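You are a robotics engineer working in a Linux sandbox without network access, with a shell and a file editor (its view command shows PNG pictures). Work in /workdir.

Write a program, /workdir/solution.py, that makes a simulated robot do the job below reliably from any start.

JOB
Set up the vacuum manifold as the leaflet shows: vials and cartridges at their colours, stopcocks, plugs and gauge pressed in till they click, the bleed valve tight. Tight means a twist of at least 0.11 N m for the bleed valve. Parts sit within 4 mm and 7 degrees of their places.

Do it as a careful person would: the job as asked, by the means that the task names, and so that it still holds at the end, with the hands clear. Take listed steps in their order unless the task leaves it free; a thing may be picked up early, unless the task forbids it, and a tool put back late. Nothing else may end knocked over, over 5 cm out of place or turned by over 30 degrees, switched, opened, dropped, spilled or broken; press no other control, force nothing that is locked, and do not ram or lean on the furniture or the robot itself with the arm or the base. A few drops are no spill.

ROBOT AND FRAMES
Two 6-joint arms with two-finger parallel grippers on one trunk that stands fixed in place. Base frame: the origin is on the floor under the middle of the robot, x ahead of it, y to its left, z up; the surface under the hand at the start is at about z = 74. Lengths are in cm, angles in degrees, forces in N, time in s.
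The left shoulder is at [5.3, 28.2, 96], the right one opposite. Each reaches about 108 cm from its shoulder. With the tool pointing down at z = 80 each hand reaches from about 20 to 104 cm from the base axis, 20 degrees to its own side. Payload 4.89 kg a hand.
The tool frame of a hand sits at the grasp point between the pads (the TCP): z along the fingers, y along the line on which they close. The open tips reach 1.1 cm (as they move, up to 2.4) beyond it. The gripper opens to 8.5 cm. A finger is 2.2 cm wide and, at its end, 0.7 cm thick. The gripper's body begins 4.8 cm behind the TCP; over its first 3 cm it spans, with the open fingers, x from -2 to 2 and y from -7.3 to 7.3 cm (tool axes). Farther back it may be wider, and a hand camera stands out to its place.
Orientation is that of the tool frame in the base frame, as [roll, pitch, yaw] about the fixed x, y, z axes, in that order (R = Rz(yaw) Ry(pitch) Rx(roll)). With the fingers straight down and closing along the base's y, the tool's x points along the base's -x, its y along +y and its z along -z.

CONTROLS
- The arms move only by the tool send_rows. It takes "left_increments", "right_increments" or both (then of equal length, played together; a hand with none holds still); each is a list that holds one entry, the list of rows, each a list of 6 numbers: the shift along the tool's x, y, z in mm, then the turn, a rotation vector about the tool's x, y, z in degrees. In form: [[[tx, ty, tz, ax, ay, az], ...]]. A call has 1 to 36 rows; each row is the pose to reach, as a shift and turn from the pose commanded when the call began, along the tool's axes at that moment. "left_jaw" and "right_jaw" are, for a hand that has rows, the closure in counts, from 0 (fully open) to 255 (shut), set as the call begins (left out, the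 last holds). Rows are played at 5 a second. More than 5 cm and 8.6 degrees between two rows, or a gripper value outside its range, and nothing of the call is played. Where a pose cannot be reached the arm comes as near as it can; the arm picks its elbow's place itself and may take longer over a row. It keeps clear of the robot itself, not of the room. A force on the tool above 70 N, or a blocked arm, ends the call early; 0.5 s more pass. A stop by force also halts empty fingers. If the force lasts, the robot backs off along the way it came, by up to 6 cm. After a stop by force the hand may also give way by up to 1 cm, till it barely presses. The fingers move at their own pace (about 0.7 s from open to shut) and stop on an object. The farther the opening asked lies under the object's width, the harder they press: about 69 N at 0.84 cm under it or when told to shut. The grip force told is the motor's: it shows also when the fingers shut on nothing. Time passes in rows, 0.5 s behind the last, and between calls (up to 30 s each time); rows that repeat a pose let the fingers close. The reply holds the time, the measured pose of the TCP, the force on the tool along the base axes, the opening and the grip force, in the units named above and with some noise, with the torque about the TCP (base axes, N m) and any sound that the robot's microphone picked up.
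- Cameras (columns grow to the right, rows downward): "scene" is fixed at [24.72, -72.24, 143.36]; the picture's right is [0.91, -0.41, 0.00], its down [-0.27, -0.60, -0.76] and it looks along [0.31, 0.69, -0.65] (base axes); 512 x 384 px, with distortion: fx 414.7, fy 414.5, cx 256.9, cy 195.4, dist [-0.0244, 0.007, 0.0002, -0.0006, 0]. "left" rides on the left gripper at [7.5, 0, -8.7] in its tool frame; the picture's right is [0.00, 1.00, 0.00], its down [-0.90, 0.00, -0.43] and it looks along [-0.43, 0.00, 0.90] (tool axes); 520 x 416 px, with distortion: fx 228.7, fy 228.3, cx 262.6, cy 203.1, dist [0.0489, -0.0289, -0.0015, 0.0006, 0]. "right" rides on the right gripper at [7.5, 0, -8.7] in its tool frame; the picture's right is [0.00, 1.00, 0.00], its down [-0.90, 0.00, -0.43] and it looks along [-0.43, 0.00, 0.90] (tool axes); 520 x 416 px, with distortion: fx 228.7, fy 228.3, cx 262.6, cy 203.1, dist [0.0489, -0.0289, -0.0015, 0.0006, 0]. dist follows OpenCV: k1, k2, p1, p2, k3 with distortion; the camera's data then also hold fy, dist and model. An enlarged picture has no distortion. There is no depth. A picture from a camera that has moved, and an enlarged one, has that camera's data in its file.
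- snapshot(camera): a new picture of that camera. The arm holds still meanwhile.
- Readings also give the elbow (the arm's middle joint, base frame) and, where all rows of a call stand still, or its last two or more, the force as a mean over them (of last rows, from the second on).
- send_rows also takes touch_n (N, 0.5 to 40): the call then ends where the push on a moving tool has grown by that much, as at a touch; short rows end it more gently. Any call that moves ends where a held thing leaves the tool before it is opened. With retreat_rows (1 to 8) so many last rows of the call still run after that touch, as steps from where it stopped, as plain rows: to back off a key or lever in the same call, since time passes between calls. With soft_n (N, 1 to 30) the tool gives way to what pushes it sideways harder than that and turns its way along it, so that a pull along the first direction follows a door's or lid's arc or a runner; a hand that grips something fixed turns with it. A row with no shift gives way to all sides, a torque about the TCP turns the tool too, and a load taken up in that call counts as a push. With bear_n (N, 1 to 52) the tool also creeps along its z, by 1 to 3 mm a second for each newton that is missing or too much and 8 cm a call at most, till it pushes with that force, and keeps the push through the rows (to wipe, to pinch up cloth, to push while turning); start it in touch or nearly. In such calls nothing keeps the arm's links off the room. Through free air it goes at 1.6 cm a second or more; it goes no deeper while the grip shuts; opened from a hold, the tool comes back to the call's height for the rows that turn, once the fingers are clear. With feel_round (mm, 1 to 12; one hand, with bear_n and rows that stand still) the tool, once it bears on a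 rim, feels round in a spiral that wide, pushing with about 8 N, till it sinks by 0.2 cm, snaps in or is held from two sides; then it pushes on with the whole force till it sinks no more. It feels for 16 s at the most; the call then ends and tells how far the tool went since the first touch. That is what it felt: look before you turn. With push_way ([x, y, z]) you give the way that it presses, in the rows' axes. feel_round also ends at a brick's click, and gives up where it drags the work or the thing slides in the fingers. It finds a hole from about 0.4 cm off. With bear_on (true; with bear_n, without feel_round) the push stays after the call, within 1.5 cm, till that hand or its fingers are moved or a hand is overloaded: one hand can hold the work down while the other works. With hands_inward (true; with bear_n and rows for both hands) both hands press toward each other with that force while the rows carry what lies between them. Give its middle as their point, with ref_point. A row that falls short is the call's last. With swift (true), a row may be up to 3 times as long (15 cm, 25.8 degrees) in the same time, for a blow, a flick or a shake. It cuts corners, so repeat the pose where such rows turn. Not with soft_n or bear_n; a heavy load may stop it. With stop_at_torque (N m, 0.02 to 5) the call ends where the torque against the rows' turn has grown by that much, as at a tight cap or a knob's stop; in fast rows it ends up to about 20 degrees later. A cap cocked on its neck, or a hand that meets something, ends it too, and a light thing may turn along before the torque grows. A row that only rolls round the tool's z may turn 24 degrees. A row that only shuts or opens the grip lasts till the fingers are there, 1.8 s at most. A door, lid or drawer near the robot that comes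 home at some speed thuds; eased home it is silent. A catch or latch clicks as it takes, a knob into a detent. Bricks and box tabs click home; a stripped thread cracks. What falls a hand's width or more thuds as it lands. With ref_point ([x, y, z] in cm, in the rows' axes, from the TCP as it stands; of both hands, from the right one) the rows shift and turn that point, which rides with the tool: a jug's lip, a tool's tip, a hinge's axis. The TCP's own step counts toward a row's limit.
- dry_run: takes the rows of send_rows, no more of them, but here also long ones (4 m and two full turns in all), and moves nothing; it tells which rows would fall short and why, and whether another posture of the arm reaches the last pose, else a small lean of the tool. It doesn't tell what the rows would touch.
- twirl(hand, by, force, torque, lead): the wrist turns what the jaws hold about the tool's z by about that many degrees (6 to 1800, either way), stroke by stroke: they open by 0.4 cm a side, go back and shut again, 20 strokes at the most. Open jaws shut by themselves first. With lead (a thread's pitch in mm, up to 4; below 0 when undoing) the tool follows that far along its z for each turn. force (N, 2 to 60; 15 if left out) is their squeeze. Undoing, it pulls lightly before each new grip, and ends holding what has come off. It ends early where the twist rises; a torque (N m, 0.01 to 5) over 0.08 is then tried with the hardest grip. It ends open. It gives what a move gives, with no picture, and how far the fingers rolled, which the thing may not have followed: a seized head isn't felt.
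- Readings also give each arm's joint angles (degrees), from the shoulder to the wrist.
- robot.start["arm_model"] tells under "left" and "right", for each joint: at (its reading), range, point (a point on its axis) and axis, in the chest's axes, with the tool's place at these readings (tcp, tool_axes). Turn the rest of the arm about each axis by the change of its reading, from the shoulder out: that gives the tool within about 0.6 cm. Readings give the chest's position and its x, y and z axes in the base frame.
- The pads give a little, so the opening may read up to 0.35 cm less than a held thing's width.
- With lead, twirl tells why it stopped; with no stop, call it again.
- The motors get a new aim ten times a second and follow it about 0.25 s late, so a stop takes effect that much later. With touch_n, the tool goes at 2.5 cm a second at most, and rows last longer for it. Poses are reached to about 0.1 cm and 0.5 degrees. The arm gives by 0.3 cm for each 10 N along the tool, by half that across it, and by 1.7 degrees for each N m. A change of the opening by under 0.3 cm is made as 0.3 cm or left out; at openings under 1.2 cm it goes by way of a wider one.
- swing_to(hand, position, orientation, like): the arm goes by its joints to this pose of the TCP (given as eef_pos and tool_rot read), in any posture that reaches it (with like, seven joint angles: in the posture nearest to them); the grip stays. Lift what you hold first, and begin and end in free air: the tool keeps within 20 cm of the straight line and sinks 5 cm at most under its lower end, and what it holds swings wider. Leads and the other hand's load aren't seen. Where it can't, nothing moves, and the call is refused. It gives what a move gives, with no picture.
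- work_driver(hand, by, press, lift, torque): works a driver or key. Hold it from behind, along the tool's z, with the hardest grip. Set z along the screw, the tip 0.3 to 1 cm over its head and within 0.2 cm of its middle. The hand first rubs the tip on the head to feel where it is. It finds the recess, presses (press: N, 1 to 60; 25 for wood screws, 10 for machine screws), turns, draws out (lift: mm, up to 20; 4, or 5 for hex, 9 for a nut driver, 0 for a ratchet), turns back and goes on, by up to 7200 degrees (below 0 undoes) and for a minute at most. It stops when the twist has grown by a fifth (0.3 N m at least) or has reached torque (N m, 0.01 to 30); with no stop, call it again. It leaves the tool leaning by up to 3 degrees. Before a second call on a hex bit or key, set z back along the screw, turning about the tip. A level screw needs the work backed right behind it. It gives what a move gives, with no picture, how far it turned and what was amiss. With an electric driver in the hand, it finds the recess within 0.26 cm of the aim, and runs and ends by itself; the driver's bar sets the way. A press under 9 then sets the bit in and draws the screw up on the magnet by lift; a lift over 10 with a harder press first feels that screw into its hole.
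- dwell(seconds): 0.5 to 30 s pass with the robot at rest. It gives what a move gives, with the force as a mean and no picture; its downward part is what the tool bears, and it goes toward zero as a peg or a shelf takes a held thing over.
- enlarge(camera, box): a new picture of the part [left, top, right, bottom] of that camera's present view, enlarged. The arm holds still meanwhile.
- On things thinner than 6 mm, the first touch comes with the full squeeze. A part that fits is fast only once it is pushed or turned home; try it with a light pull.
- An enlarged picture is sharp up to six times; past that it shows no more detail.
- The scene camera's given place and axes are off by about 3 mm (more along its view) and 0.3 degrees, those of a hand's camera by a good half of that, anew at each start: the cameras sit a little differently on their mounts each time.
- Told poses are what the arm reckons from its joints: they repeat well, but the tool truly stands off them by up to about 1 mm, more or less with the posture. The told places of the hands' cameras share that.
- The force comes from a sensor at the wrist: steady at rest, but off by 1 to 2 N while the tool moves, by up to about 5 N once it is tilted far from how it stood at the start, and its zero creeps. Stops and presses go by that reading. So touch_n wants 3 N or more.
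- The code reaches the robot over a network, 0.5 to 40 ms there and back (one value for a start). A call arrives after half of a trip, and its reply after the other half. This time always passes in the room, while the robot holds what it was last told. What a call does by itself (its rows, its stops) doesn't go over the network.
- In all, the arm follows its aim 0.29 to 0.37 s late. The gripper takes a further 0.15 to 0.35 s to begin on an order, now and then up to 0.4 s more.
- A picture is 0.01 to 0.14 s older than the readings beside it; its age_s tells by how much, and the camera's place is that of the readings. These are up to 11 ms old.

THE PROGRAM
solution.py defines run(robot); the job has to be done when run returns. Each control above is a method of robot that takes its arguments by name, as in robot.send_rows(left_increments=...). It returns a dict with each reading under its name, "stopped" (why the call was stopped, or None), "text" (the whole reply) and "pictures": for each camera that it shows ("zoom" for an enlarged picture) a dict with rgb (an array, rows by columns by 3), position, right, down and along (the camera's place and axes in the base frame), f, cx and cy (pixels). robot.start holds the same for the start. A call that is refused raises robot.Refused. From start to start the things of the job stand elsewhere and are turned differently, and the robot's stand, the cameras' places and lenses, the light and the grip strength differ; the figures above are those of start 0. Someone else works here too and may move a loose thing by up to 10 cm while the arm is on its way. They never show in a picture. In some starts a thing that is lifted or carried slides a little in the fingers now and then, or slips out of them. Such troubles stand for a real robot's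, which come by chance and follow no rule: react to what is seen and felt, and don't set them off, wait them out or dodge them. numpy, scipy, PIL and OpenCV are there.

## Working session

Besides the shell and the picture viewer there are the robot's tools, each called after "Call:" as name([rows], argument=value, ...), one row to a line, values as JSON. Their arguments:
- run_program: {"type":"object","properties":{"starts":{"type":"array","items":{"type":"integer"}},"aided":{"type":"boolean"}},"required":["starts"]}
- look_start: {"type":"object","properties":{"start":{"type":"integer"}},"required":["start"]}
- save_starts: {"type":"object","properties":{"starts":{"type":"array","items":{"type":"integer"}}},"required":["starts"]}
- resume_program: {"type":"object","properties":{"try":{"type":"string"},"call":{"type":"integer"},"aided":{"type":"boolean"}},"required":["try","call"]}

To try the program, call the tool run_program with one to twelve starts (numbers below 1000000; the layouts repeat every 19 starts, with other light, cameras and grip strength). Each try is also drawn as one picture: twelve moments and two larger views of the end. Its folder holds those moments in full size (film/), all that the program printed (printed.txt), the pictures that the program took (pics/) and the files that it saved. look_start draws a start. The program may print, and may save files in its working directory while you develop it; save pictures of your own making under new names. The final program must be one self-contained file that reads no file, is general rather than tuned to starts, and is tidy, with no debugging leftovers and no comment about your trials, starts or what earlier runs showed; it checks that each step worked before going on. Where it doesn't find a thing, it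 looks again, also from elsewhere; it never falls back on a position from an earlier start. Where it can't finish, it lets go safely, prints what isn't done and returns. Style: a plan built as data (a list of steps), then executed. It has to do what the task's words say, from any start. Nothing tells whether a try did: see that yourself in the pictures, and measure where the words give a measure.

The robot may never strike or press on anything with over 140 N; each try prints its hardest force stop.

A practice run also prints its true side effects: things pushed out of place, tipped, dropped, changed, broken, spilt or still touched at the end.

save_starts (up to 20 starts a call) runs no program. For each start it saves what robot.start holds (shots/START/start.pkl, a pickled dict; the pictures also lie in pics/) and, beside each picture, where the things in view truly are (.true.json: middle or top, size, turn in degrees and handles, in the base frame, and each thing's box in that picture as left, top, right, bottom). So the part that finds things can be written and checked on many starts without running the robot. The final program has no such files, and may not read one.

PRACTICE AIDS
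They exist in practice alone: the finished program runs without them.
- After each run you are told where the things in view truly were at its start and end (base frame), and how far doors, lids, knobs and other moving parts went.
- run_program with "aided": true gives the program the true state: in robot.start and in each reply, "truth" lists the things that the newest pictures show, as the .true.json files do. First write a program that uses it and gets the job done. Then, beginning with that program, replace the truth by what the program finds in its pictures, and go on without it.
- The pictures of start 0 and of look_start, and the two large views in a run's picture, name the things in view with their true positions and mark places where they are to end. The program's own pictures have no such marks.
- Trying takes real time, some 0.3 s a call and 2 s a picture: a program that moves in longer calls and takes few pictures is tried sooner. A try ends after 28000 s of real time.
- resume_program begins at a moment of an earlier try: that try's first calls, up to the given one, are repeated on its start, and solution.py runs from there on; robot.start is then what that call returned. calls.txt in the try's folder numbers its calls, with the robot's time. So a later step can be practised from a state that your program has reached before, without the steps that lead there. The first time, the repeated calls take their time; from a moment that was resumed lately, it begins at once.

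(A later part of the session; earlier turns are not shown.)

```bash
cd /workdir && cat src/c_search.py src/d_arm.py
```

```text
# --------------------------------------------------------------- searching

class Chart:
    """A grid on a level plane under the views, onto which their pictures are laid."""

    def __init__(self, views, cell):
        corners = []
        for view in views:
            rays = np.c_[(np.array([[0, 0], [0, 1], [1, 0], [1, 1]]) * view.size - view.centre) / view.f, np.ones(4)]
            rays = rays @ view.camera.R.T
            corners.append(view.eye + rays * (view.eye[2] - TABLE) / np.maximum(-rays[:, 2:], 0.5))
        corners = np.vstack(corners)[:, :2]
        self.views, self.cell, self.origin = views, cell, corners.min(0)
        self.size = tuple(int(n) for n in np.ceil(np.ptp(corners, axis=0) / cell))

    def lay(self, view, image, z):
        """The image as it falls on the plane at height z (rows along y), and the part that it covers."""
        plane = np.c_[X * self.cell, Y * self.cell, np.r_[self.origin, z] - view.eye]
        lens = np.array([[view.f, 0, view.centre[0]], [0, view.f, view.centre[1]], [0, 0, 1]])
        warp, flags = lens @ view.camera.R.T @ plane, cv2.INTER_LINEAR | cv2.WARP_INVERSE_MAP
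        return (cv2.warpPerspective(image, warp, self.size, flags=flags, borderMode=cv2.BORDER_REPLICATE),
                cv2.warpPerspective(np.ones(image.shape[:2], np.float32), warp, self.size, flags=flags))

    def mean(self, images, z, doubt=0.3):
        laid = [self.lay(view, image, z) for view, image in zip(self.views, images)]
        return sum(image * covered for image, covered in laid) / (sum(covered for _, covered in laid) + doubt)

    def grain(self, z):
        """The direction of edges on the plane, as the cosine and sine of twice their normal's angle."""
        total, count = 0, 0.3
        for view in self.views:
            smooth = cv2.GaussianBlur(np.log(view.image + 0.05), (0, 0), 0.8)
            image, covered = self.lay(view, smooth, z)
            gx, gy = (cv2.Sobel(image, cv2.CV_32F, *order) / 4 for order in ((1, 0), (0, 1)))
            xx, yy, xy = (gx * gx).mean(2), (gy * gy).mean(2), (gx * gy).mean(2)
            total, count = total + np.stack([xx - yy, 2 * xy]) * covered / (xx + yy + 0.08 ** 2), count + covered
        return total / count

    def peaks(self, scores, apart, floor, most):
        """The best local maxima of a map or a stack of maps: their indices, and their places on the plane."""
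        size = int(apart / self.cell) * 2 + 1
        found = np.argwhere((scores == ndimage.maximum_filter(scores, size)) & (scores > floor))
        found = found[np.argsort(-scores[tuple(found.T)])][:most]
        return [(tuple(index), self.origin + index[:-3:-1] * self.cell) for index in found]


def rectangles(chart, face, most):
    """Poses at which a shape's level face, a rectangle, fits the edges in the chart."""
    (x0, x1), (y0, y1) = face.x, face.y
    half = np.array([x1 - x0, y1 - y0]) / 2
    grain = chart.grain(TABLE + face.z)
    radius = int(np.linalg.norm(half) / chart.cell) + 3
    cells = np.stack(np.meshgrid(*[np.arange(-radius, radius + 1) * chart.cell] * 2), 2)
    yaws = np.arange(-90, 90, 3)
    scores = []
    for yaw in yaws:
        off = np.abs(cells @ turn(Z, yaw)[:2, :2]) - half
        sides = np.exp(-(off / 0.25) ** 2) * (off[..., ::-1] < 0) / np.sqrt(half[::-1])
        template = np.float32((sides[..., 0] - sides[..., 1]) / sides.sum())
        aligned = np.float32(grain[0] * np.cos(np.radians(2 * yaw)) + grain[1] * np.sin(np.radians(2 * yaw)))
        scores.append(cv2.filter2D(aligned, -1, template, borderType=cv2.BORDER_CONSTANT))
    scores = np.array(scores)
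    best, yaw_at = scores.max(0), yaws[scores.argmax(0)]
    if face.paint in HUES:
        paint = chart.mean([view.map(face.paint) for view in chart.views], TABLE + face.z)
        best = best * cv2.GaussianBlur(paint, (0, 0), half.min() / chart.cell)
    middle = np.array([x0 + x1, y0 + y1, 0]) / 2
    poses = []
    for index, place in chart.peaks(best, 1.0, 0.02, most):
        for flip in (0, 180) if abs(middle[1]) > 1 else (0,):
            R = turn(Z, yaw_at[index] + flip)
            poses.append(Pose(R, np.r_[place, TABLE] - R @ middle))
    return poses


def overlap(a, b):
    """Whether two things would have to reach into each other."""
    if np.linalg.norm(a.middle - b.middle) > a.shape.reach + b.shape.reach:
        return False
    small, large = sorted((a, b), key=lambda thing: thing.shape.reach)
    return large.distance(small.pose(small.shape.core)).min() < 0.02


def choose(candidates, wanted, others, least, weight=0.6):
    """The best candidates that leave each other room, as many of each name as wanted."""
    chosen = []
    for thing in sorted(candidates, key=lambda c: -c.match * c.score):
        if (thing.match > least and thing.score > weight * min(thing.shape.reach, 5)
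                and sum(c.name == thing.name for c in chosen) < wanted[thing.name]
                and not any(overlap(thing, other) for other in [*chosen, *others])):
            chosen.append(thing)
    return chosen


def find_large(names, views, others=()):
    """Finds those of the named things that stand level on the table."""
    chart = Chart(views, 0.2)
    candidates = []
    for name in names:
        for pose in rectangles(chart, SHAPES[name].face, 4):
            thing = Thing(name, pose)
            if not any(overlap(thing, other) for other in others):
                candidates.append(fit(thing, views, others, LEVEL))
    return choose(candidates, dict.fromkeys(names, 1), others, 0.35)


def find_leaflet(tank, views):
    """The leaflet leans back behind the tank; it is found by its foot."""
    chart = Chart(views, 0.2)
    behind = lambda place: tank.pose.local(place)[0] > 12
    candidates = []
    for pose in rectangles(chart, SHAPES["leaflet"].face, 12):
        if behind(pose.p) and angle(pose.R[:, 0], tank.pose.R[:, 0]) < 45:
            thing = Thing("leaflet", pose @ Pose(turn(Y, LEAFLET_LEAN)))
            shifts = grid((1.0, 0.25), (4.0, 0.25), (0, 1)) @ pose.R.T
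            thing = thing.at(thing.pose.moved(shifts[slide(thing, views, shifts, gap=0.3).argmax()]))
            candidates.append(fit(thing, views, (), (1, 1, 0.2, 0.3, 0.3, 5), (0.8, 0.5, 0.3, 0.2, 0.1), frame=pose.R))
    return choose(candidates, {"leaflet": 1}, (), 0.3)


MARKS = {"stopcock": ((0.9, 0, 3.0), 0.4), "plug": ((0, 0, 2.2), 0.4), "valve": ((0, 0, 2.4), 0.4),
         "gauge": ((0, 0, 3.5), 1.4), "vial": ((0, 0, 5.5), 0.6), "cartridge": ((0, 0, 4.9), 0.6)}


def paint_of(name):
    return {"stopcock": "orange", "valve": "red", "plug": "dark", "gauge": "detail"}.get(name, name.split()[0])


def spots(view, paint, known):
    """The places in a view that stand out by a paint, or by edges that no known thing has: strength and direction."""
    cm = view.scale(np.r_[view.eye[:2], TABLE])
    light = view.map("light")
    if paint == "detail":
        covered = np.zeros(light.shape, np.uint8)
        for thing in known:
            cv2.fillConvexPoly(covered, cv2.convexHull(np.int32(view.project(thing.pose(thing.shape.hull)))), 1)
        gx, gy = (cv2.Sobel(light, cv2.CV_32F, *order) / 4 for order in ((1, 0), (0, 1)))
        weight = (1 - cv2.dilate(covered, np.ones((int(0.8 * cm) | 1,) * 2))) / (gx * gx + gy * gy + 0.2 ** 2)
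        xx, yy, xy = (cv2.GaussianBlur(np.float32(a * b * weight), (0, 0), 1.4 * cm, borderType=cv2.BORDER_CONSTANT)
                      for a, b in ((gx, gx), (gy, gy), (gx, gy)))
        image = 4 * (xx + yy - np.hypot(xx - yy, 2 * xy))
    elif paint == "dark":
        bar = np.ones((1, int(3.8 * cm) | 1), np.uint8)
        around = np.minimum(*(cv2.morphologyEx(light, cv2.MORPH_CLOSE, kernel) for kernel in (bar, bar.T)))
        image = ramp(np.minimum(around, np.percentile(light, 60)) - light, 0.6, 2.0) * (1 - view.map("colour"))
        image = cv2.GaussianBlur(np.float32(image), (0, 0), 0.5 * cm) ** 2
    else:
        image = cv2.GaussianBlur(view.map(paint), (0, 0), 0.4 * cm)
    peaks = np.argwhere((image == ndimage.maximum_filter(image, int(1.5 * cm) | 1)) & (image > 0.1))
    return [(image[row, column], view.camera.R @ unit(np.r_[([column, row] - view.centre) / view.f, 1]))
            for row, column in peaks if view.shows(np.array([column, row]), 0.5 * cm)]


def attitudes(kind, tilts):
    """Rotations in which a part may rest, with its axis tilted so far from the vertical."""
    result = []
    for tilt in tilts:
        upright = tilt in (0, 180)
        rolls = (0,) if kind != "stopcock" else range(0, 360, 30) if upright else (-70, 70, 180)
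        result += [turn(Z, yaw) @ turn(Y, tilt) @ turn(Z, roll)
                   for yaw in ((0,) if upright else range(0, 360, 15)) for roll in rolls]
    return result


def best_of(name, poses, shifts, views, others):
    """The part, fitted from those of the poses that suit the views best."""
    thing = Thing(name, poses[0])
    views = sorted((v for v in views if v.shows(v.project(thing.middle), 10)),
                   key=lambda v: np.linalg.norm(v.eye - thing.middle))[:5]
    others = [o for o in others if o.distance(thing.middle[None])[0] < 12]
    ranked = []
    for pose in poses:
        scores = slide(thing.at(pose), views, shifts, others)
        ranked.append((scores.max(), pose.moved(shifts[scores.argmax()])))
    ranked.sort(key=lambda pair: -pair[0])
    fitted = [fit(thing.at(pose), views, others, UPRIGHT if abs(pose.R[2, 2]) > 0.99 else FREE, (0.3, 0.2, 0.12, 0.08))
              for _, pose in ranked[:3]]
    return [t for t in fitted if t.pose(t.shape.hull)[:, 2].min() > TABLE - 0.4]


def on_ray(name, eye, ray, stances, views, others):
    """Candidates for a part whose marked piece lies on the ray from eye."""
    kind = name.split()[-1]
    mark, wide = MARKS[kind]
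    poses = []
    for tilts, lift in stances:
        for R in attitudes(kind, tilts):
            height = TABLE + lift + (R @ mark)[2] - (SHAPES[name].hull @ R[2]).min()
            poses.append(Pose(R, eye + ray * (height - eye[2]) / ray[2] - R @ mark))
    shifts = grid((wide, 0.2), (wide, 0.2), (0.5, 0.5)) @ np.array([X, Y, ray / ray[2]])
    return best_of(name, poses, shifts, views, others)


def rack_of(name):
    return name.split()[-1].replace("valve", "gauge") + " rack"


def rack_floor(name):
    """How high above the table the tip of a part is that stands in its rack."""
    return {"valve": 1.0, "gauge": 0.65, "vial": 0.5}.get(name.split()[-1], 0.75)


def in_racks(names, views, others):
    """Candidates for parts that stand in their racks."""
    candidates = []
    for name, rack in itertools.product(names, others):
        if rack.name == rack_of(name):
            for hole in rack.shape.holes:
                poses = [Pose(R, rack.pose([*hole.at, 0.65])) for R in attitudes(name.split()[-1], (0,))]
                candidates += best_of(name, poses, grid((0.15, 0.15), (0.15, 0.15), (0.2, 0.2)), views, others)
    return candidates


USUAL = (((0, 90, 180), 0.4),)
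UNUSUAL = (((30, 55, 72, 108, 125, 155), 0.4), ((0, 72, 90, 108), 1.8), ((90,), 3.2))


def find_small(wanted, views, others):
    """Finds small parts, however they rest; wanted says how many there are of each name."""
    candidates = in_racks(wanted, views, others)
    found = choose(candidates, wanted, others, 0.45, 1.2)

    def missing():
        return {name: count - sum(t.name == name for t in found) for name, count in wanted.items()}

    solid = [o for o in others if o.kind != "rack"]
    for paint in dict.fromkeys(paint_of(name) for name in wanted):
        rays = sorted(((strength, view.eye, ray) for view in views for strength, ray in spots(view, paint, [*others, *found])),
                      key=lambda r: -r[0])
        for stances, patience in ((USUAL, 12), (UNUSUAL, 4)):
            for _, eye, ray in rays:
                names = [name for name, count in missing().items() if count and paint_of(name) == paint]
                foot = (eye + ray * (TABLE - eye[2]) / ray[2])[None]
                if names and patience and not any(t.hides(foot, eye, 0.3)[0] for t in solid + found):
                    new = [t for name in names for t in on_ray(name, eye, ray, stances, views, [*others, *found])]
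                    sure = choose(new, missing(), [*others, *found], 0.62, 2.0)[:1]
                    found, candidates, patience = found + sure, candidates + new, patience - (not sure)
    return found + choose(candidates, missing(), [*others, *found], 0.42)


# ---------------------------------------------------------------- the arms

OPEN = 8.5
DOWN = np.diag([-1.0, 1.0, -1.0])
MOUNT = Pose(turn(Y, -25.53) @ turn(Z, 90), (7.5, 0, -8.7))
WIDE = 132, 30, 392, 238
FINGER_BOXES = (100, 220, 230, 324), (295, 220, 425, 324)


class Trouble(Exception):
    """A step can't go on as it was planned."""


def tip_at(gap):
    """How far the fingertips reach beyond the TCP at this opening."""
    return np.sqrt(5.75 ** 2 - (gap / 2 - 0.57) ** 2) - 3.3


@functools.lru_cache(None)
def hand_shape(gap):
    """The gripper in the tool's frame; its hull takes in the camera too."""
    half, tip = gap / 2, tip_at(gap)
    pieces = [Box(span(2.0), span(3.8), (-10, -4.8), None), Box(span(2.0), span(6.3 + 0.12 * gap), (-9.5, -5.8), None),
              Box((-5.4, -2.0), span(2.2), (-11.8, -8.1), None), Rod(3.8, (-20, -9.5), None)]
    for s in (-1, 1):
        for wide, inner, outer, back, front in ((1.1, 0, 0.7, 3.75, 0), (0.75, 0.7, 1.4, 3.75, 0.8), (1.4, 0.3, 2.1, 4.4, 3.5),
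                                                (1.6, 0.8, 3.2, 5.1, 4.4), (1.95, 1.5, 4.0, tip + 5.8, 5.1)):
            pieces.append(Box(span(wide), sorted((s * (half + inner), s * (half + outer))), (tip - back, tip - front), None))
    shape, camera = Shape(pieces), Shape([Box((2.0, 9.8), span(2.2), (-11.2, -8.1), None)])
    fine, coarse = shape.skin(0.4), shape.skin(1.2)
    points = np.vstack([fine[fine[:, 2] > tip - 3], coarse[coarse[:, 2] <= tip - 3], camera.skin(1.2)])
    shape.hull = points[shape.distance(points) > -0.01]
    return shape


def finger_shape():
    """The edges of the open fingers that a hand's camera sees."""
    shape = Shape([Box((0, 0), (0, 0), (0, 0), None)])
    rows = []
    for s in (-1, 1):
        for a, b, outward, paint in (((1.1, 4.405, 0.7), (1.1, 4.405, -2.56), -Y, "light"),
                                     ((1.1, 4.89, -0.9), (1.1, 4.89, -2.56), Y, "light"),
                                     ((1.1, 4.455, -2.66), (1.1, 4.84, -2.66), -Z, "light"),
                                     ((-0.7, 4.27, 1.1), (0.7, 4.27, 1.1), Z, "dark"),
                                     ((-1.1, 4.27, 0.7), (-1.1, 4.27, -1.9), -X, "dark")):
            a, b, outward = np.array([a, b, outward]) * [1, s, 1]
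            rows += [np.r_[a + (b - a) * share, unit(b - a), unit(MOUNT.p - a), outward,
                           PAINTS.index(paint), np.linalg.norm(b - a) / 12, 1] for share in (np.arange(12) + 0.5) / 12]
    shape.edges = np.array(rows)
    return shape


def camera_of(picture):
    u, _, v = np.linalg.svd(np.c_[picture["right"], picture["down"], picture["along"]])
    return Pose(u @ v, picture["position"])


def clearance(points, things, far=3.0):
    """How far the points keep from the things, up to far."""
    least = far
    for thing in things:
        local = thing.pose.local(points)
        near = local[((local > thing.shape.low - least) & (local < thing.shape.high + least)).all(1)]
        if len(near):
            least = min(least, thing.shape.distance(near).min())
        if least <= 0:
            break
    return least


class Chain:
    """An arm's joints, by the robot's own model of them."""

    def __init__(self, model, chest):
        self.live = np.linalg.norm(model["axis"], axis=1) > 0.5
        self.home, self.limits = np.array(model["at"])[self.live], np.array(model["range"])[self.live]
        self.axes = unit(np.array(model["axis"])[self.live]) @ chest.R.T
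        self.points = chest(np.array(model["point"])[self.live])
        self.tool = chest @ Pose(np.array(model["tool_axes"]).T, model["tcp"])

    def place(self, joints):
        """The tool's pose, and a point and the direction of each joint's axis."""
        moved, points, axes = Pose(), [], []
        turns = Rotation.from_rotvec(self.axes * np.radians(joints - self.home)[:, None]).as_matrix()
        for point, axis, R in zip(self.points, self.axes, turns):
            points.append(moved(point))
            axes.append(moved.R @ axis)
            moved = moved @ Pose(R, point - R @ point)
        return moved @ self.tool, np.array(points), np.array(axes)

    def solve(self, pose):
        """The joint angles for a pose, in the arm's usual posture and clear of their limits; or None."""
        joints = self.home.copy()
        level = swing(pose.R[:, 2], self.tool.R[:, 2]) @ pose.R
        joints[-1] += heading(self.tool.R.T @ level[:, 0]) * np.sign(self.axes[-1] @ self.tool.R[:, 2])
        for _ in range(25):
            now, points, axes = self.place(joints)
            error = np.r_[pose.p - now.p, 30 * Rotation.from_matrix(pose.R @ now.R.T).as_rotvec()]
            if np.linalg.norm(error) < 0.03:
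                joints[-1] = wrap(joints[-1])
                inside = (joints > self.limits[:, 0] + 6) & (joints < self.limits[:, 1] - 6)
                return joints if inside.all() and joints[2] > 14 and 15 < joints[4] < 165 else None
            slopes = np.c_[np.cross(axes, now.p - points), 30 * axes]
            step = np.degrees(slopes @ np.linalg.solve(slopes.T @ slopes + np.eye(6), error))
            joints += step * min(1, 25 / np.abs(step).max())
        return None

    def links(self, joints):
        """Points along the middle of the forearm and the wrist."""
        points = self.place(joints)[1][2:]
        return np.vstack([np.linspace(a, b, 8) for a, b in zip(points, points[1:])])


class Arm:
    def __init__(self, robot, side):
        self.robot, self.side, self.sign = robot, side, 1 if side == "left" else -1
        start = robot.start
        self.chain = Chain(start["arm_model"][side], Pose(np.array(start["chest axes"]).T, start["chest position"]))
        self.heard, self.tried = [], []
        self.read(start)
        self.told_mount = self.pose.inverse() @ camera_of(start["pictures"][side])
        self.mount, self.balance = self.told_mount, np.ones(3)
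        self.lens, self.held = start["pictures"][side], None
        self.parking = Pose(DOWN, (46, 58 * self.sign, 106))

    @property
    def parked(self):
        return self.pose.apart(self.parking)[0] < 2

    def read(self, reply):
        reading = lambda name: np.array(reply[f"{self.side}_{name}"], float)
        self.pose = Pose(Rotation.from_euler("xyz", reading("tool_rot"), degrees=True).as_matrix(), reading("eef_pos"))
        self.gap, self.squeeze = float(reading("finger_gap")), float(reading("grasp_force"))
        self.force, self.torque = reading("ft_force"), reading("wrist_torque")
        self.joints = reading("joint angles")[self.chain.live]
        self.heard += [reply["heard"]] if reply.get("heard") else []
        return reply

    def send(self, poses, gap=None, **options):
        """Plays the poses as rows, until one call is stopped."""
        if gap is not None:
            options[f"{self.side}_jaw"] = int(np.clip(round(255 * (1 - gap / OPEN)), 0, 255))
        for first in range(0, len(poses), 36):
            steps = [self.pose.inverse() @ pose for pose in poses[first:first + 36]]
            rows = [np.r_[10 * s.p, Rotation.from_matrix(s.R).as_rotvec(degrees=True)].tolist() for s in steps]
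            reply = self.read(self.robot.send_rows(**{f"{self.side}_increments": [rows]}, **options))
            if self.held and (self.squeeze < 5 or self.gap < 0.25):
                name, self.held = self.held.name, None
                raise Trouble(f"the {name} slipped out of the fingers")
            if reply["stopped"]:
                break
        return reply

    def follow(self, corners, pace=3.5, **options):
        """Moves in straight lines through the poses, by so many cm a row, and slower toward the end."""
        poses = [self.pose]
        for pose in corners:
            distance, degrees = poses[-1].apart(pose)
            count = max(1, int(np.ceil(max(distance / pace, degrees / 7))))
            poses += [poses[-1].toward(pose, (k + 1) / count) for k in range(count)]
        return self.send(poses[1:-1] + [poses[-2].toward(poses[-1], 0.7), poses[-1], poses[-1]], **options)

    def move(self, *corners, **options):
        """Like follow, through free air."""
        reply = self.follow(corners, **options)
        if not reply["stopped"] and self.pose.apart(corners[-1])[0] > 0.12:
            reply = self.follow(corners[-1:], **options)
        if reply["stopped"] or self.pose.apart(corners[-1])[0] > 0.8:
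            raise Trouble(f"the {self.side} arm was stopped short ({reply['stopped']})")

    def grip(self, gap):
        self.send([self.pose] * 3, gap)

    def room(self, pose, things, gap, held=None, far=3.0):
        """How far the hand at this pose, with what it holds, keeps from the things."""
        points = hand_shape(round(gap, 1)).hull
        if held:
            points = np.vstack([points, held.pose(held.shape.hull)])
        near = [t for t in things if np.linalg.norm(t.middle - pose.p) < t.shape.reach + 22 + far]
        return clearance(pose(points), near, far)

    def reach(self, pose, things):
        """The joint angles for a pose if the arm's links keep off the table and the things there; or None."""
        joints = self.chain.solve(pose)
        if joints is not None:
            links = self.chain.links(joints)
            if links[:, 2].min() > TABLE + 8 and clearance(links, things, 8) > 7:
                return joints
        return None

    def route(self, goal, things):
        """A free way to the goal: up, across by the joints, and down."""
        carried = hand_shape(round(self.gap, 1)).hull
        if self.held:
            carried = np.vstack([carried, self.held.pose(self.held.shape.hull)])
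        here = self.pose
        tight = min(self.room(pose, things, self.gap, self.held) for pose in (here, goal))
        for height, back in itertools.product((6, 11, 16, 23, 29), (0, 0.6)):
            ends = [pose.moved((Z - back * X) * max(TABLE + height - pose(carried)[:, 2].min(), 0)) for pose in (here, goal)]
            first, last = (self.chain.solve(pose) for pose in ends)
            if last is None:
                continue
            first = self.joints if first is None else np.r_[first[:-1], self.joints[-1] + wrap(first[-1] - self.joints[-1])]
            count = int(max(np.abs(last - first).max() / 12, ends[0].apart(ends[1])[0] / 5)) + 1
            across = [self.chain.place(joints)[0] for joints in np.linspace(first, last, count + 1)[1:-1]]
            upright = [a.toward(b, share) for a, b in ((here, ends[0]), (goal, ends[1])) for share in (0.25, 0.5, 0.75, 1)]
            if (all(self.room(pose, things, self.gap, self.held) > min(tight - 0.1, 0.8) for pose in upright)
                    and all(pose(carried)[:, 2].min() > TABLE + 4 and self.room(pose, things, self.gap, self.held) > 2
                            for pose in across)):
                return [pose for pose in [ends[0], *across, ends[1]] if pose.apart(here)[0] + pose.apart(here)[1] > 0.3] + [goal]
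        raise Trouble(f"the {self.side} arm finds no free way")

    def travel(self, goal, things, **options):
        self.move(*self.route(goal, things), **options)

    def picture(self, box):
        return self.robot.enlarge(camera=self.side, box=[int(v) for v in box])["pictures"]["zoom"]

    def look(self, box=WIDE):
        picture = self.picture(box)
        camera = camera_of(picture) @ self.told_mount.inverse() @ self.mount
        blocks = [Thing("hand", self.pose, hand_shape(round(self.gap, 1)))]
        if self.held:
            blocks.append(self.held.at(self.pose @ self.held.pose))
        return View(picture, camera, self.balance, blocks)

    def look_at(self, point, half):
        """A view that is enlarged to show so many cm round the point."""
        local = (self.pose @ self.mount).local(point)
        size = np.array(self.lens["rgb"].shape[1::-1])
        at = local[:2] / local[2] * self.lens["f"] + [self.lens["cx"], self.lens["cy"]]
        reach = size * np.clip(half * self.lens["f"] / local[2] / size[1], 0.09, 0.3)
        at = np.clip(at, reach, size - reach)
        return self.look(np.r_[at - reach, at + reach])

    def calibrate(self):
        """Finds how the camera truly sits on the hand from the open fingers, and its colour cast from the table."""
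        pictures = [self.picture(box) for box in FINGER_BOXES]
        views = [View(picture, MOUNT) for picture in pictures]
        fingers = Thing("fingers", Pose(), finger_shape())
        shifts, scores = grid(*[(0.6, 0.06)] * 3), 0
        for view in views:
            points, _, normal, paints, lengths = view.outline(fingers)
            at, across = view.project(points[:, None] + shifts), 4 * normal[:, None]
            scores = scores + lengths @ view.contrast(at - across, at + across, paints)
        fingers = fit(fingers.at(Pose(p=shifts[scores.argmax()])), views, (), (1, 1, 1, 0.2, 0.2, 0.3), (0.08, 0.06, 0.04, 0.04))
        if fingers.match > 0.3:
            self.mount = fingers.pose.inverse() @ MOUNT
```

```bash
cd /workdir && cat src/e_bench.py src/f_grasp.py
```

```text
# --------------------------------------------------- what is on the table

RACKS = ("vial rack", "cartridge rack", "stopcock rack", "plug rack", "gauge rack")
LARGE = ("lid", "carrier")
PARTS = {"valve": 1, "stopcock": 4, "plug": 2, **{f"{c} {kind}": 1 for kind in ("vial", "cartridge") for c in COLOURS},
         "gauge": 1, "lid": 1, "carrier": 1}


def slack_of(thing):
    if thing.shape.reach > 5:
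        return (1.0, 1.0, 0.15, 0.5, 0.5, 20)
    return UPRIGHT if abs(thing.axis[2]) > 0.999 else FREE


def read_strip(tank, views):
    """Where each colour is on the strip, as a place along the tank."""
    points = tank.pose([[-4.6, y, PLATE_TOP] for y in SLOTS])
    votes = {colour: np.zeros(4) for colour in COLOURS}
    for view, colour in itertools.product(views, COLOURS):
        at = view.project(points)
        votes[colour] += sample(view.map(colour), at) * view.shows(at) * ~tank.hides(points, view.eye, -0.04)
    order = max(itertools.permutations(COLOURS), key=lambda order: sum(votes[c][k] for k, c in enumerate(order)))
    return dict(zip(order, SLOTS))


class Bench:
    """The arms, and where things are: the fixed and the placed ones, and the parts that are still loose."""

    def __init__(self, robot):
        self.robot = robot
        self.arms = {side: Arm(robot, side) for side in ("right", "left")}
        self.fixed, self.loose, self.wanted = [], [], dict(PARTS)
        self.last_seen, self.strip, self.area = {}, None, None

    def things(self, *but):
        return [thing for thing in self.fixed + self.loose if thing not in but]

    def named(self, name):
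        return [thing for thing in self.fixed if thing.name == name]

    def missing(self):
        counts = {name: count - sum(t.name == name for t in self.loose) for name, count in self.wanted.items()}
        return {name: count for name, count in counts.items() if count > 0}

    def settle(self, part, label):
        """Notes that a part is at its place for good."""
        self.wanted[part.name] -= 1
        part.name = label
        self.fixed.append(part)

    def arms_for(self, point):
        """The arms, the handier one for this place first."""
        return sorted(self.arms.values(), key=lambda arm: -arm.sign * (point[1] + 10 * arm.sign * (not arm.parked)))

    def park(self, arm):
        if not arm.parked:
            arm.travel(arm.parking, self.things(), pace=4.8)

    def use(self, arm):
        """Gives an arm the table to itself."""
        for other in self.arms.values():
            if other is not arm:
                self.park(other)
        return arm

    def sweep(self, arm, height, offset=0):
        """Views from above of an arm's half of the table."""
        views = []
        for row, y in enumerate((48, 28, 8)):
            for x in (42, 56, 70, 83)[::-1 if row % 2 else 1]:
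                pose = Pose(DOWN, (x + offset, (y + offset) * arm.sign, TABLE + height))
                if arm.chain.solve(pose) is not None and arm.room(pose, self.things(), arm.gap) > 2:
                    arm.travel(pose, self.things(), pace=4.8)
                    views.append(arm.look())
        return views

    def survey(self):
        """The first look at everything."""
        views = []
        for arm in self.arms.values():
            self.use(arm).travel(Pose(DOWN, (56, 40 * arm.sign, 104)), ())
            arm.calibrate()
            raw = self.sweep(arm, 30.5)
            grey = np.median(np.vstack([view.raw[::8, ::8].reshape(-1, 3) for view in raw]), axis=0)
            arm.balance = grey.mean() / grey
            views += [view.balanced(arm.balance) for view in raw]
        for offset in (7, -6):
            self.fixed += find_large(["tank"], views)
            if self.fixed:
                break
            views = [view for arm in self.arms.values() for view in self.sweep(self.use(arm), 31, offset)]
        if not self.fixed:
            raise Trouble("the tank isn't seen")
        self.strip = read_strip(self.fixed[0], views)
        self.fixed += find_leaflet(self.fixed[0], views)
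        self.search(views, LARGE)
        self.fixed += find_large(RACKS, views, self.things())
        self.search(views, PARTS)
        self.area = cv2.convexHull(np.float32([thing.pose.p[:2] for thing in self.things()]))

    def search(self, views, names):
        """Looks in the views for those of the named parts that are missing."""
        wanted = {name: count for name, count in self.missing().items() if name in names}
        if large := [name for name in LARGE if wanted.pop(name, 0)]:
            self.loose += find_large(large, views, self.things())
        if wanted:
            self.loose += find_small(wanted, views, self.things())

    def views_of(self, arm, point, half, count=3, extra=()):
        """Close views of a place from several sides, enlarged to show so many cm round it."""
        views, things = [], [*self.things(), *extra]
        for x, y in ((-2, 9), (-11, 0), (-2, -9), (-12, 10), (-12, -10), (5, 0), (-19, 4), (-19, -6)):
            for height in (14, 20, 27):
                z = max(TABLE + height, point[2] + height - 4, point[2] + 1.5 * half - 7)
                pose = Pose(DOWN, (point[0] + x + 7.5, point[1] + y * arm.sign, z))
                if len(views) < count and arm.reach(pose, things) is not None and arm.room(pose, things, arm.gap) > 2.5:
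                    arm.travel(pose, things)
                    views.append(arm.look_at(point, half))
                    break
        return views

    def refit(self, arm, things, views):
        """Fits those of the things anew that the views show well; gives the ones that aren't there any more."""
        gone = []
        for thing in things:
            showing = [view for view in views if view.shows(view.project(thing.middle), 25) or thing.shape.reach > 5]
            if len(showing) >= 2:
                again = fit(thing, showing, self.things(thing), slack_of(thing))
                if again.match > 0.4:
                    thing.pose, thing.match, thing.looked_at_by = again.pose, again.match, arm
                elif again.seen > 3 * thing.shape.reach:
                    gone.append(thing)
        return gone

    def measure(self, arm, base, point):
        """Measures with an arm's own camera where a base is, and the others of its kind."""
        views = self.views_of(arm, point, 11)
        self.refit(arm, [thing for thing in self.fixed if thing.kind == base.kind], views)

    def study(self, part):
        """Takes a close look at a loose part and at those around it."""
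        arm = self.use(self.arms_for(part.middle)[0])
        views = self.views_of(arm, part.middle, max(10, part.shape.reach))
        near = [thing for thing in self.loose if thing is part or thing.shape.reach < 5 and thing.distance(part.middle[None])[0] < 9]
        part.looked_at_by = arm
        gone = self.refit(arm, near, views)
        for thing in gone:
            self.loose.remove(thing)
            self.last_seen[thing.name] = thing.middle
        self.search(views, [thing.name for thing in gone])

    def look_for(self, name):
        """Looks round where a part was last seen, then all over the table."""
        place = self.last_seen.pop(name, None)
        if place is not None:
            arm = self.use(self.arms_for(place)[0])
            self.search(self.views_of(arm, np.r_[place[:2], TABLE + 2], 19, 5), [name])
        for height, offset in ((30, 6), (24, -5)):
            for arm in self.arms_for(self.fixed[0].middle if place is None else place):
                if not any(thing.name == name for thing in self.loose):
                    self.search(self.sweep(self.use(arm), height, offset), [name])

    def find(self, name):
        """The loose parts of a name, after a close look at each."""
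        for _ in range(9):
            if not any(thing.name == name for thing in self.loose):
                self.look_for(name)
            parts = [thing for thing in self.loose if thing.name == name]
            unsure = [part for part in parts if not part.looked_at_by]
            if not unsure:
                break
            self.study(unsure[0])
        if unsure or not parts:
            raise Trouble(f"no {name} is found")
        return parts


# ------------------------------------------------------- choosing a grasp

ANY_TURN = range(0, 360, 15)
SLANTS = (0, *(sign * slant for slant in (30, 42, 54, 66, 78, 90, 110, 130, 150) for sign in (1, -1)), 180)

# width: where the pads grip; widest: what they must pass; depths: of a grip along the axis, from the top;
# levels: of a slanted grip, from the tip; squeeze: how far under the width the jaws are sent.
Hold = namedtuple("Hold", "width widest depths levels squeeze")
HOLDS = {
    "valve": Hold(2.58, 2.58, (1.15,), (2.4,), 0.9),
    "gauge": Hold(4.18, 4.18, (1.7, 1.2), (3.4,), 0.9),
    "carrier": Hold(1.36, 1.36, (2.0,), (), 0.9),
    "lid": Hold(1.7, 1.7, (2.1,), (), 0.9),
    "vial": Hold(1.74, 1.78, (1.4, 1.0), (6.3,), 0.4),
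    "plug": Hold(1.38, 1.38, (1.2,), (2.4, 2.7), 0.9),
    "stopcock": Hold(1.3, 1.3, (0.55,), (3.4, 3.9), 0.9),
    "cartridge": Hold(1.56, 2.02, (), (5.4, 4.4), 0.4),
}
Grasp = namedtuple("Grasp", "pose width widest opening squeeze cost")
# entry: how far above the goal the part meets what takes it; label: its name once it is there for good.
Goal = namedtuple("Goal", "pose entry label cost", defaults=(None, 0.0))
Pick = namedtuple("Pick", "arm part grasp exit goal release cost")


def grasps(part, slants):
    """Ways to hold a part, as poses of the tool in the part's frame; a slant is the angle of the fingers to its axis."""
    hold, top = HOLDS[part.kind], part.shape.high[2]
    up = part.pose.R.T @ Z
    standing = abs(up[2]) > 0.97
    first = -heading(part.pose.R[:, 0]) * np.sign(up[2]) if standing else heading(up)
    rolls = first + np.array(ANY_TURN if abs(up[2]) > 0.7 else (0, 180))
    for slant, roll in itertools.product(slants, rolls):
        R = turn(Z, roll) @ turn(Y, slant) @ DOWN
        tilt = angle(R[:, 2], -up)
        if tilt > 58:
            continue
        width, centre = hold.width, np.zeros(3)
        if part.kind == "stopcock" and slant:
            lever = max(1.23 * abs(R[0, 1]) + 0.26 * abs(R[1, 1]), width / 2)
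            width, centre = lever + width / 2, R[:, 1] * np.sign(R[0, 1]) * (lever - width / 2) / 2
        tip = tip_at(width)
        if slant == 0:
            anchors = [(top - depth, Z * tip, 0.1 * k) for k, depth in enumerate(hold.depths)]
        elif slant == 180:
            anchors = [(level + 0.7, Z * tip, 0) for level in hold.levels[:1]]
        else:
            outward = R.T @ turn(Z, roll) @ X * np.sign(slant)
            corner = Z * tip - X * 1.1 * np.clip(3 * outward[0], -1, 1)
            bites = [hold.width / 2 * share - 0.11 for share in ((1.2,) if standing else (1, 0.75))]
            anchors = [(level, corner + outward * min(bite, 1.2), 0.15 * k + 0.3 * j)
                       for k, level in enumerate(hold.levels) for j, bite in enumerate(bites)]
        for (level, anchor, cost), spare in itertools.product(anchors, (1.3, 0.7)):
            widest = max(width, hold.widest)
            yield Grasp(Pose(R, centre + Z * level - R @ anchor), width, widest, widest + spare, hold.squeeze,
                        cost + 0.004 * max(tilt, min(abs(slant), 180 - abs(slant))) + 0.25 * (spare < 1))


def pinches(part):
    """Ways to pinch a lying part across any of its widths, well enough to move it into the clear."""
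    points = part.pose(part.shape.skin(0.12))
    level = part.middle[2]
    for yaw, tilt, lean in itertools.product(ANY_TURN, (0, 25, -25), (0, 15, -15)):
        R = turn(Z, heading(part.axis) + yaw) @ turn(Y, tilt) @ turn(X, lean) @ DOWN
        local = (points - part.middle) @ R
        for aside, lift in itertools.product(np.arange(-3, 3.1, 0.5), (0.12, 0.5)):
            sink = (level - TABLE - lift + aside * R[2, 0] - 1.1 * abs(R[2, 0])) / -R[2, 2] - 1.5 * abs(R[2, 1])
            between = local[(np.abs(local[:, 0] - aside) < 1.1) & (local[:, 2] < sink)]
            if len(between) < 20:
                continue
            low, high = between[:, 1].min(), between[:, 1].max()
            a, b = between[between[:, 1] < low + 0.03], between[between[:, 1] > high - 0.03]
            skew = np.linalg.norm(np.maximum(0, np.maximum(a.min(0) - b.max(0), b.min(0) - a.max(0))[::2])) / (high - low)
            edge = min(min(1.1 - np.abs(side[:, 0] - aside).min(), sink - side[:, 2].min()) for side in (a, b))
            width, beside = high - low, np.ptp(local[np.abs(local[:, 0] - aside) < 1.35, 1])
            if skew < 0.4 and edge > 0.14 and beside < width + 0.2 < OPEN - 0.3:
                pose = Pose(R, part.middle + R @ (aside, (low + high) / 2, sink - tip_at(width)))
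                for spare in (1.1, 0.5):
                    yield Grasp(part.pose.inverse() @ pose, width, width, min(width + spare, OPEN), 0.45,
                                0.5 + 2 * skew + 1.5 * max(0.5 - edge, 0) + 0.005 * (abs(tilt) + 2 * abs(lean)) + 0.4 * (spare < 1))


def backed(pose, distance):
    return pose.moved(-pose.R[:, 2] * distance)


def ease(arm, pose, gap, things, least=0.1):
    """The cost of the hand going to a pose along its fingers: high where it is tight, None where it can't."""
    points = hand_shape(round(gap, 1)).hull
    heights = pose(points)[:, 2] - TABLE
    if heights.min() < 0.04 or heights[points[:, 2] < -2].min() < 0.6:
        return None
    room = 0.7
    for distance in (0, 1, 2.5, 4.5):
        room = min(room, arm.room(backed(pose, distance), things, gap, far=0.7))
        if room < least:
            return None
    joints = arm.reach(pose, things)
    if joints is None or arm.reach(backed(pose, 5).moved(4 * Z), things) is None:
        return None
    return 2 * (0.7 - room) + 0.002 * abs(joints[-1])


def way_out(arm, part, grasp, things):
    """The shifts by which a held part comes free, or None."""
    pose, hull = part.pose @ grasp.pose, part.pose(part.shape.hull)
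    snug = clearance(hull, things, 0.15) - 0.06
    along = part.axis * [1, 1, 0]
    across = np.cross(Z, along)
    ways = [[]] + [[0.15 * Z + shift * length] for length in (1.2, 2.5, 4) for shift in (along, across, -across, -along)]
    for way in ways:
        corners = [np.zeros(3), *way, (way[-1] if way else 0) + Z * 4]
        shifts = np.vstack([np.linspace(a, b, 7)[1:] for a, b in zip(corners, corners[1:])])
        if all(clearance(hull + s, things, 0.2) > snug and arm.room(pose.moved(s), things, grasp.width, far=0.2) > 0.08 for s in shifts):
            return corners[1:]
    return None


def feasible(arm, part, candidates, things, spread=9.0):
    """Those of the grasps that the arm can make where the part is, with their whole cost, the best first."""
    options, least = [], 9.0
    for grasp in sorted(candidates, key=lambda grasp: grasp.cost):
        if grasp.cost > least + spread:
            break
        pose = part.pose @ grasp.pose
        cost = ease(arm, pose, grasp.opening, things)
        if cost is not None:
            tried = sum(distance < 0.4 and degrees < 10 for distance, degrees in map(pose.apart, arm.tried))
            options.append(grasp._replace(cost=grasp.cost + cost + 0.6 * tried))
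            least = min(least, options[-1].cost)
    return sorted(options, key=lambda grasp: grasp.cost)


def best_goal(arm, grasp, goals, things, known):
    """The cost, the goal and the opening to let go with, for the goal that suits a grasp best; or None."""
    ends = []
    for goal, spare in itertools.product(goals, (0.5, 0)):
        pose, release = goal.pose @ grasp.pose, grasp.widest + 0.45 + spare
        key = (*np.round(pose.p * 8), *np.round(pose.R.ravel() * 8), round(release, 1))
        if key not in known:
            known[key] = ease(arm, pose, release, things)
        if known[key] is not None:
            lean = angle(pose.R[:, 2], -Z)
            ends.append((goal.cost + known[key] + 0.2 * (not spare) + 0.005 * max(lean - 45, 0), goal, release))
    return min(ends, key=lambda end: end[0], default=None)


def plan_pick(arm, part, options, goals, things):
    """The best way to take a part with one of the grasps and to put it at one of the goals; or None."""
    best, known = None, {}
    for grasp in options:
        if best and grasp.cost >= best.cost - 0.05:
            break
        end = best_goal(arm, grasp, goals, things, known)
        if end and (not best or grasp.cost + end[0] < best.cost):
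            way = way_out(arm, part, grasp, things)
            best = Pick(arm, part, grasp, way, end[1], end[2], grasp.cost + end[0]) if way else best
    return best
```

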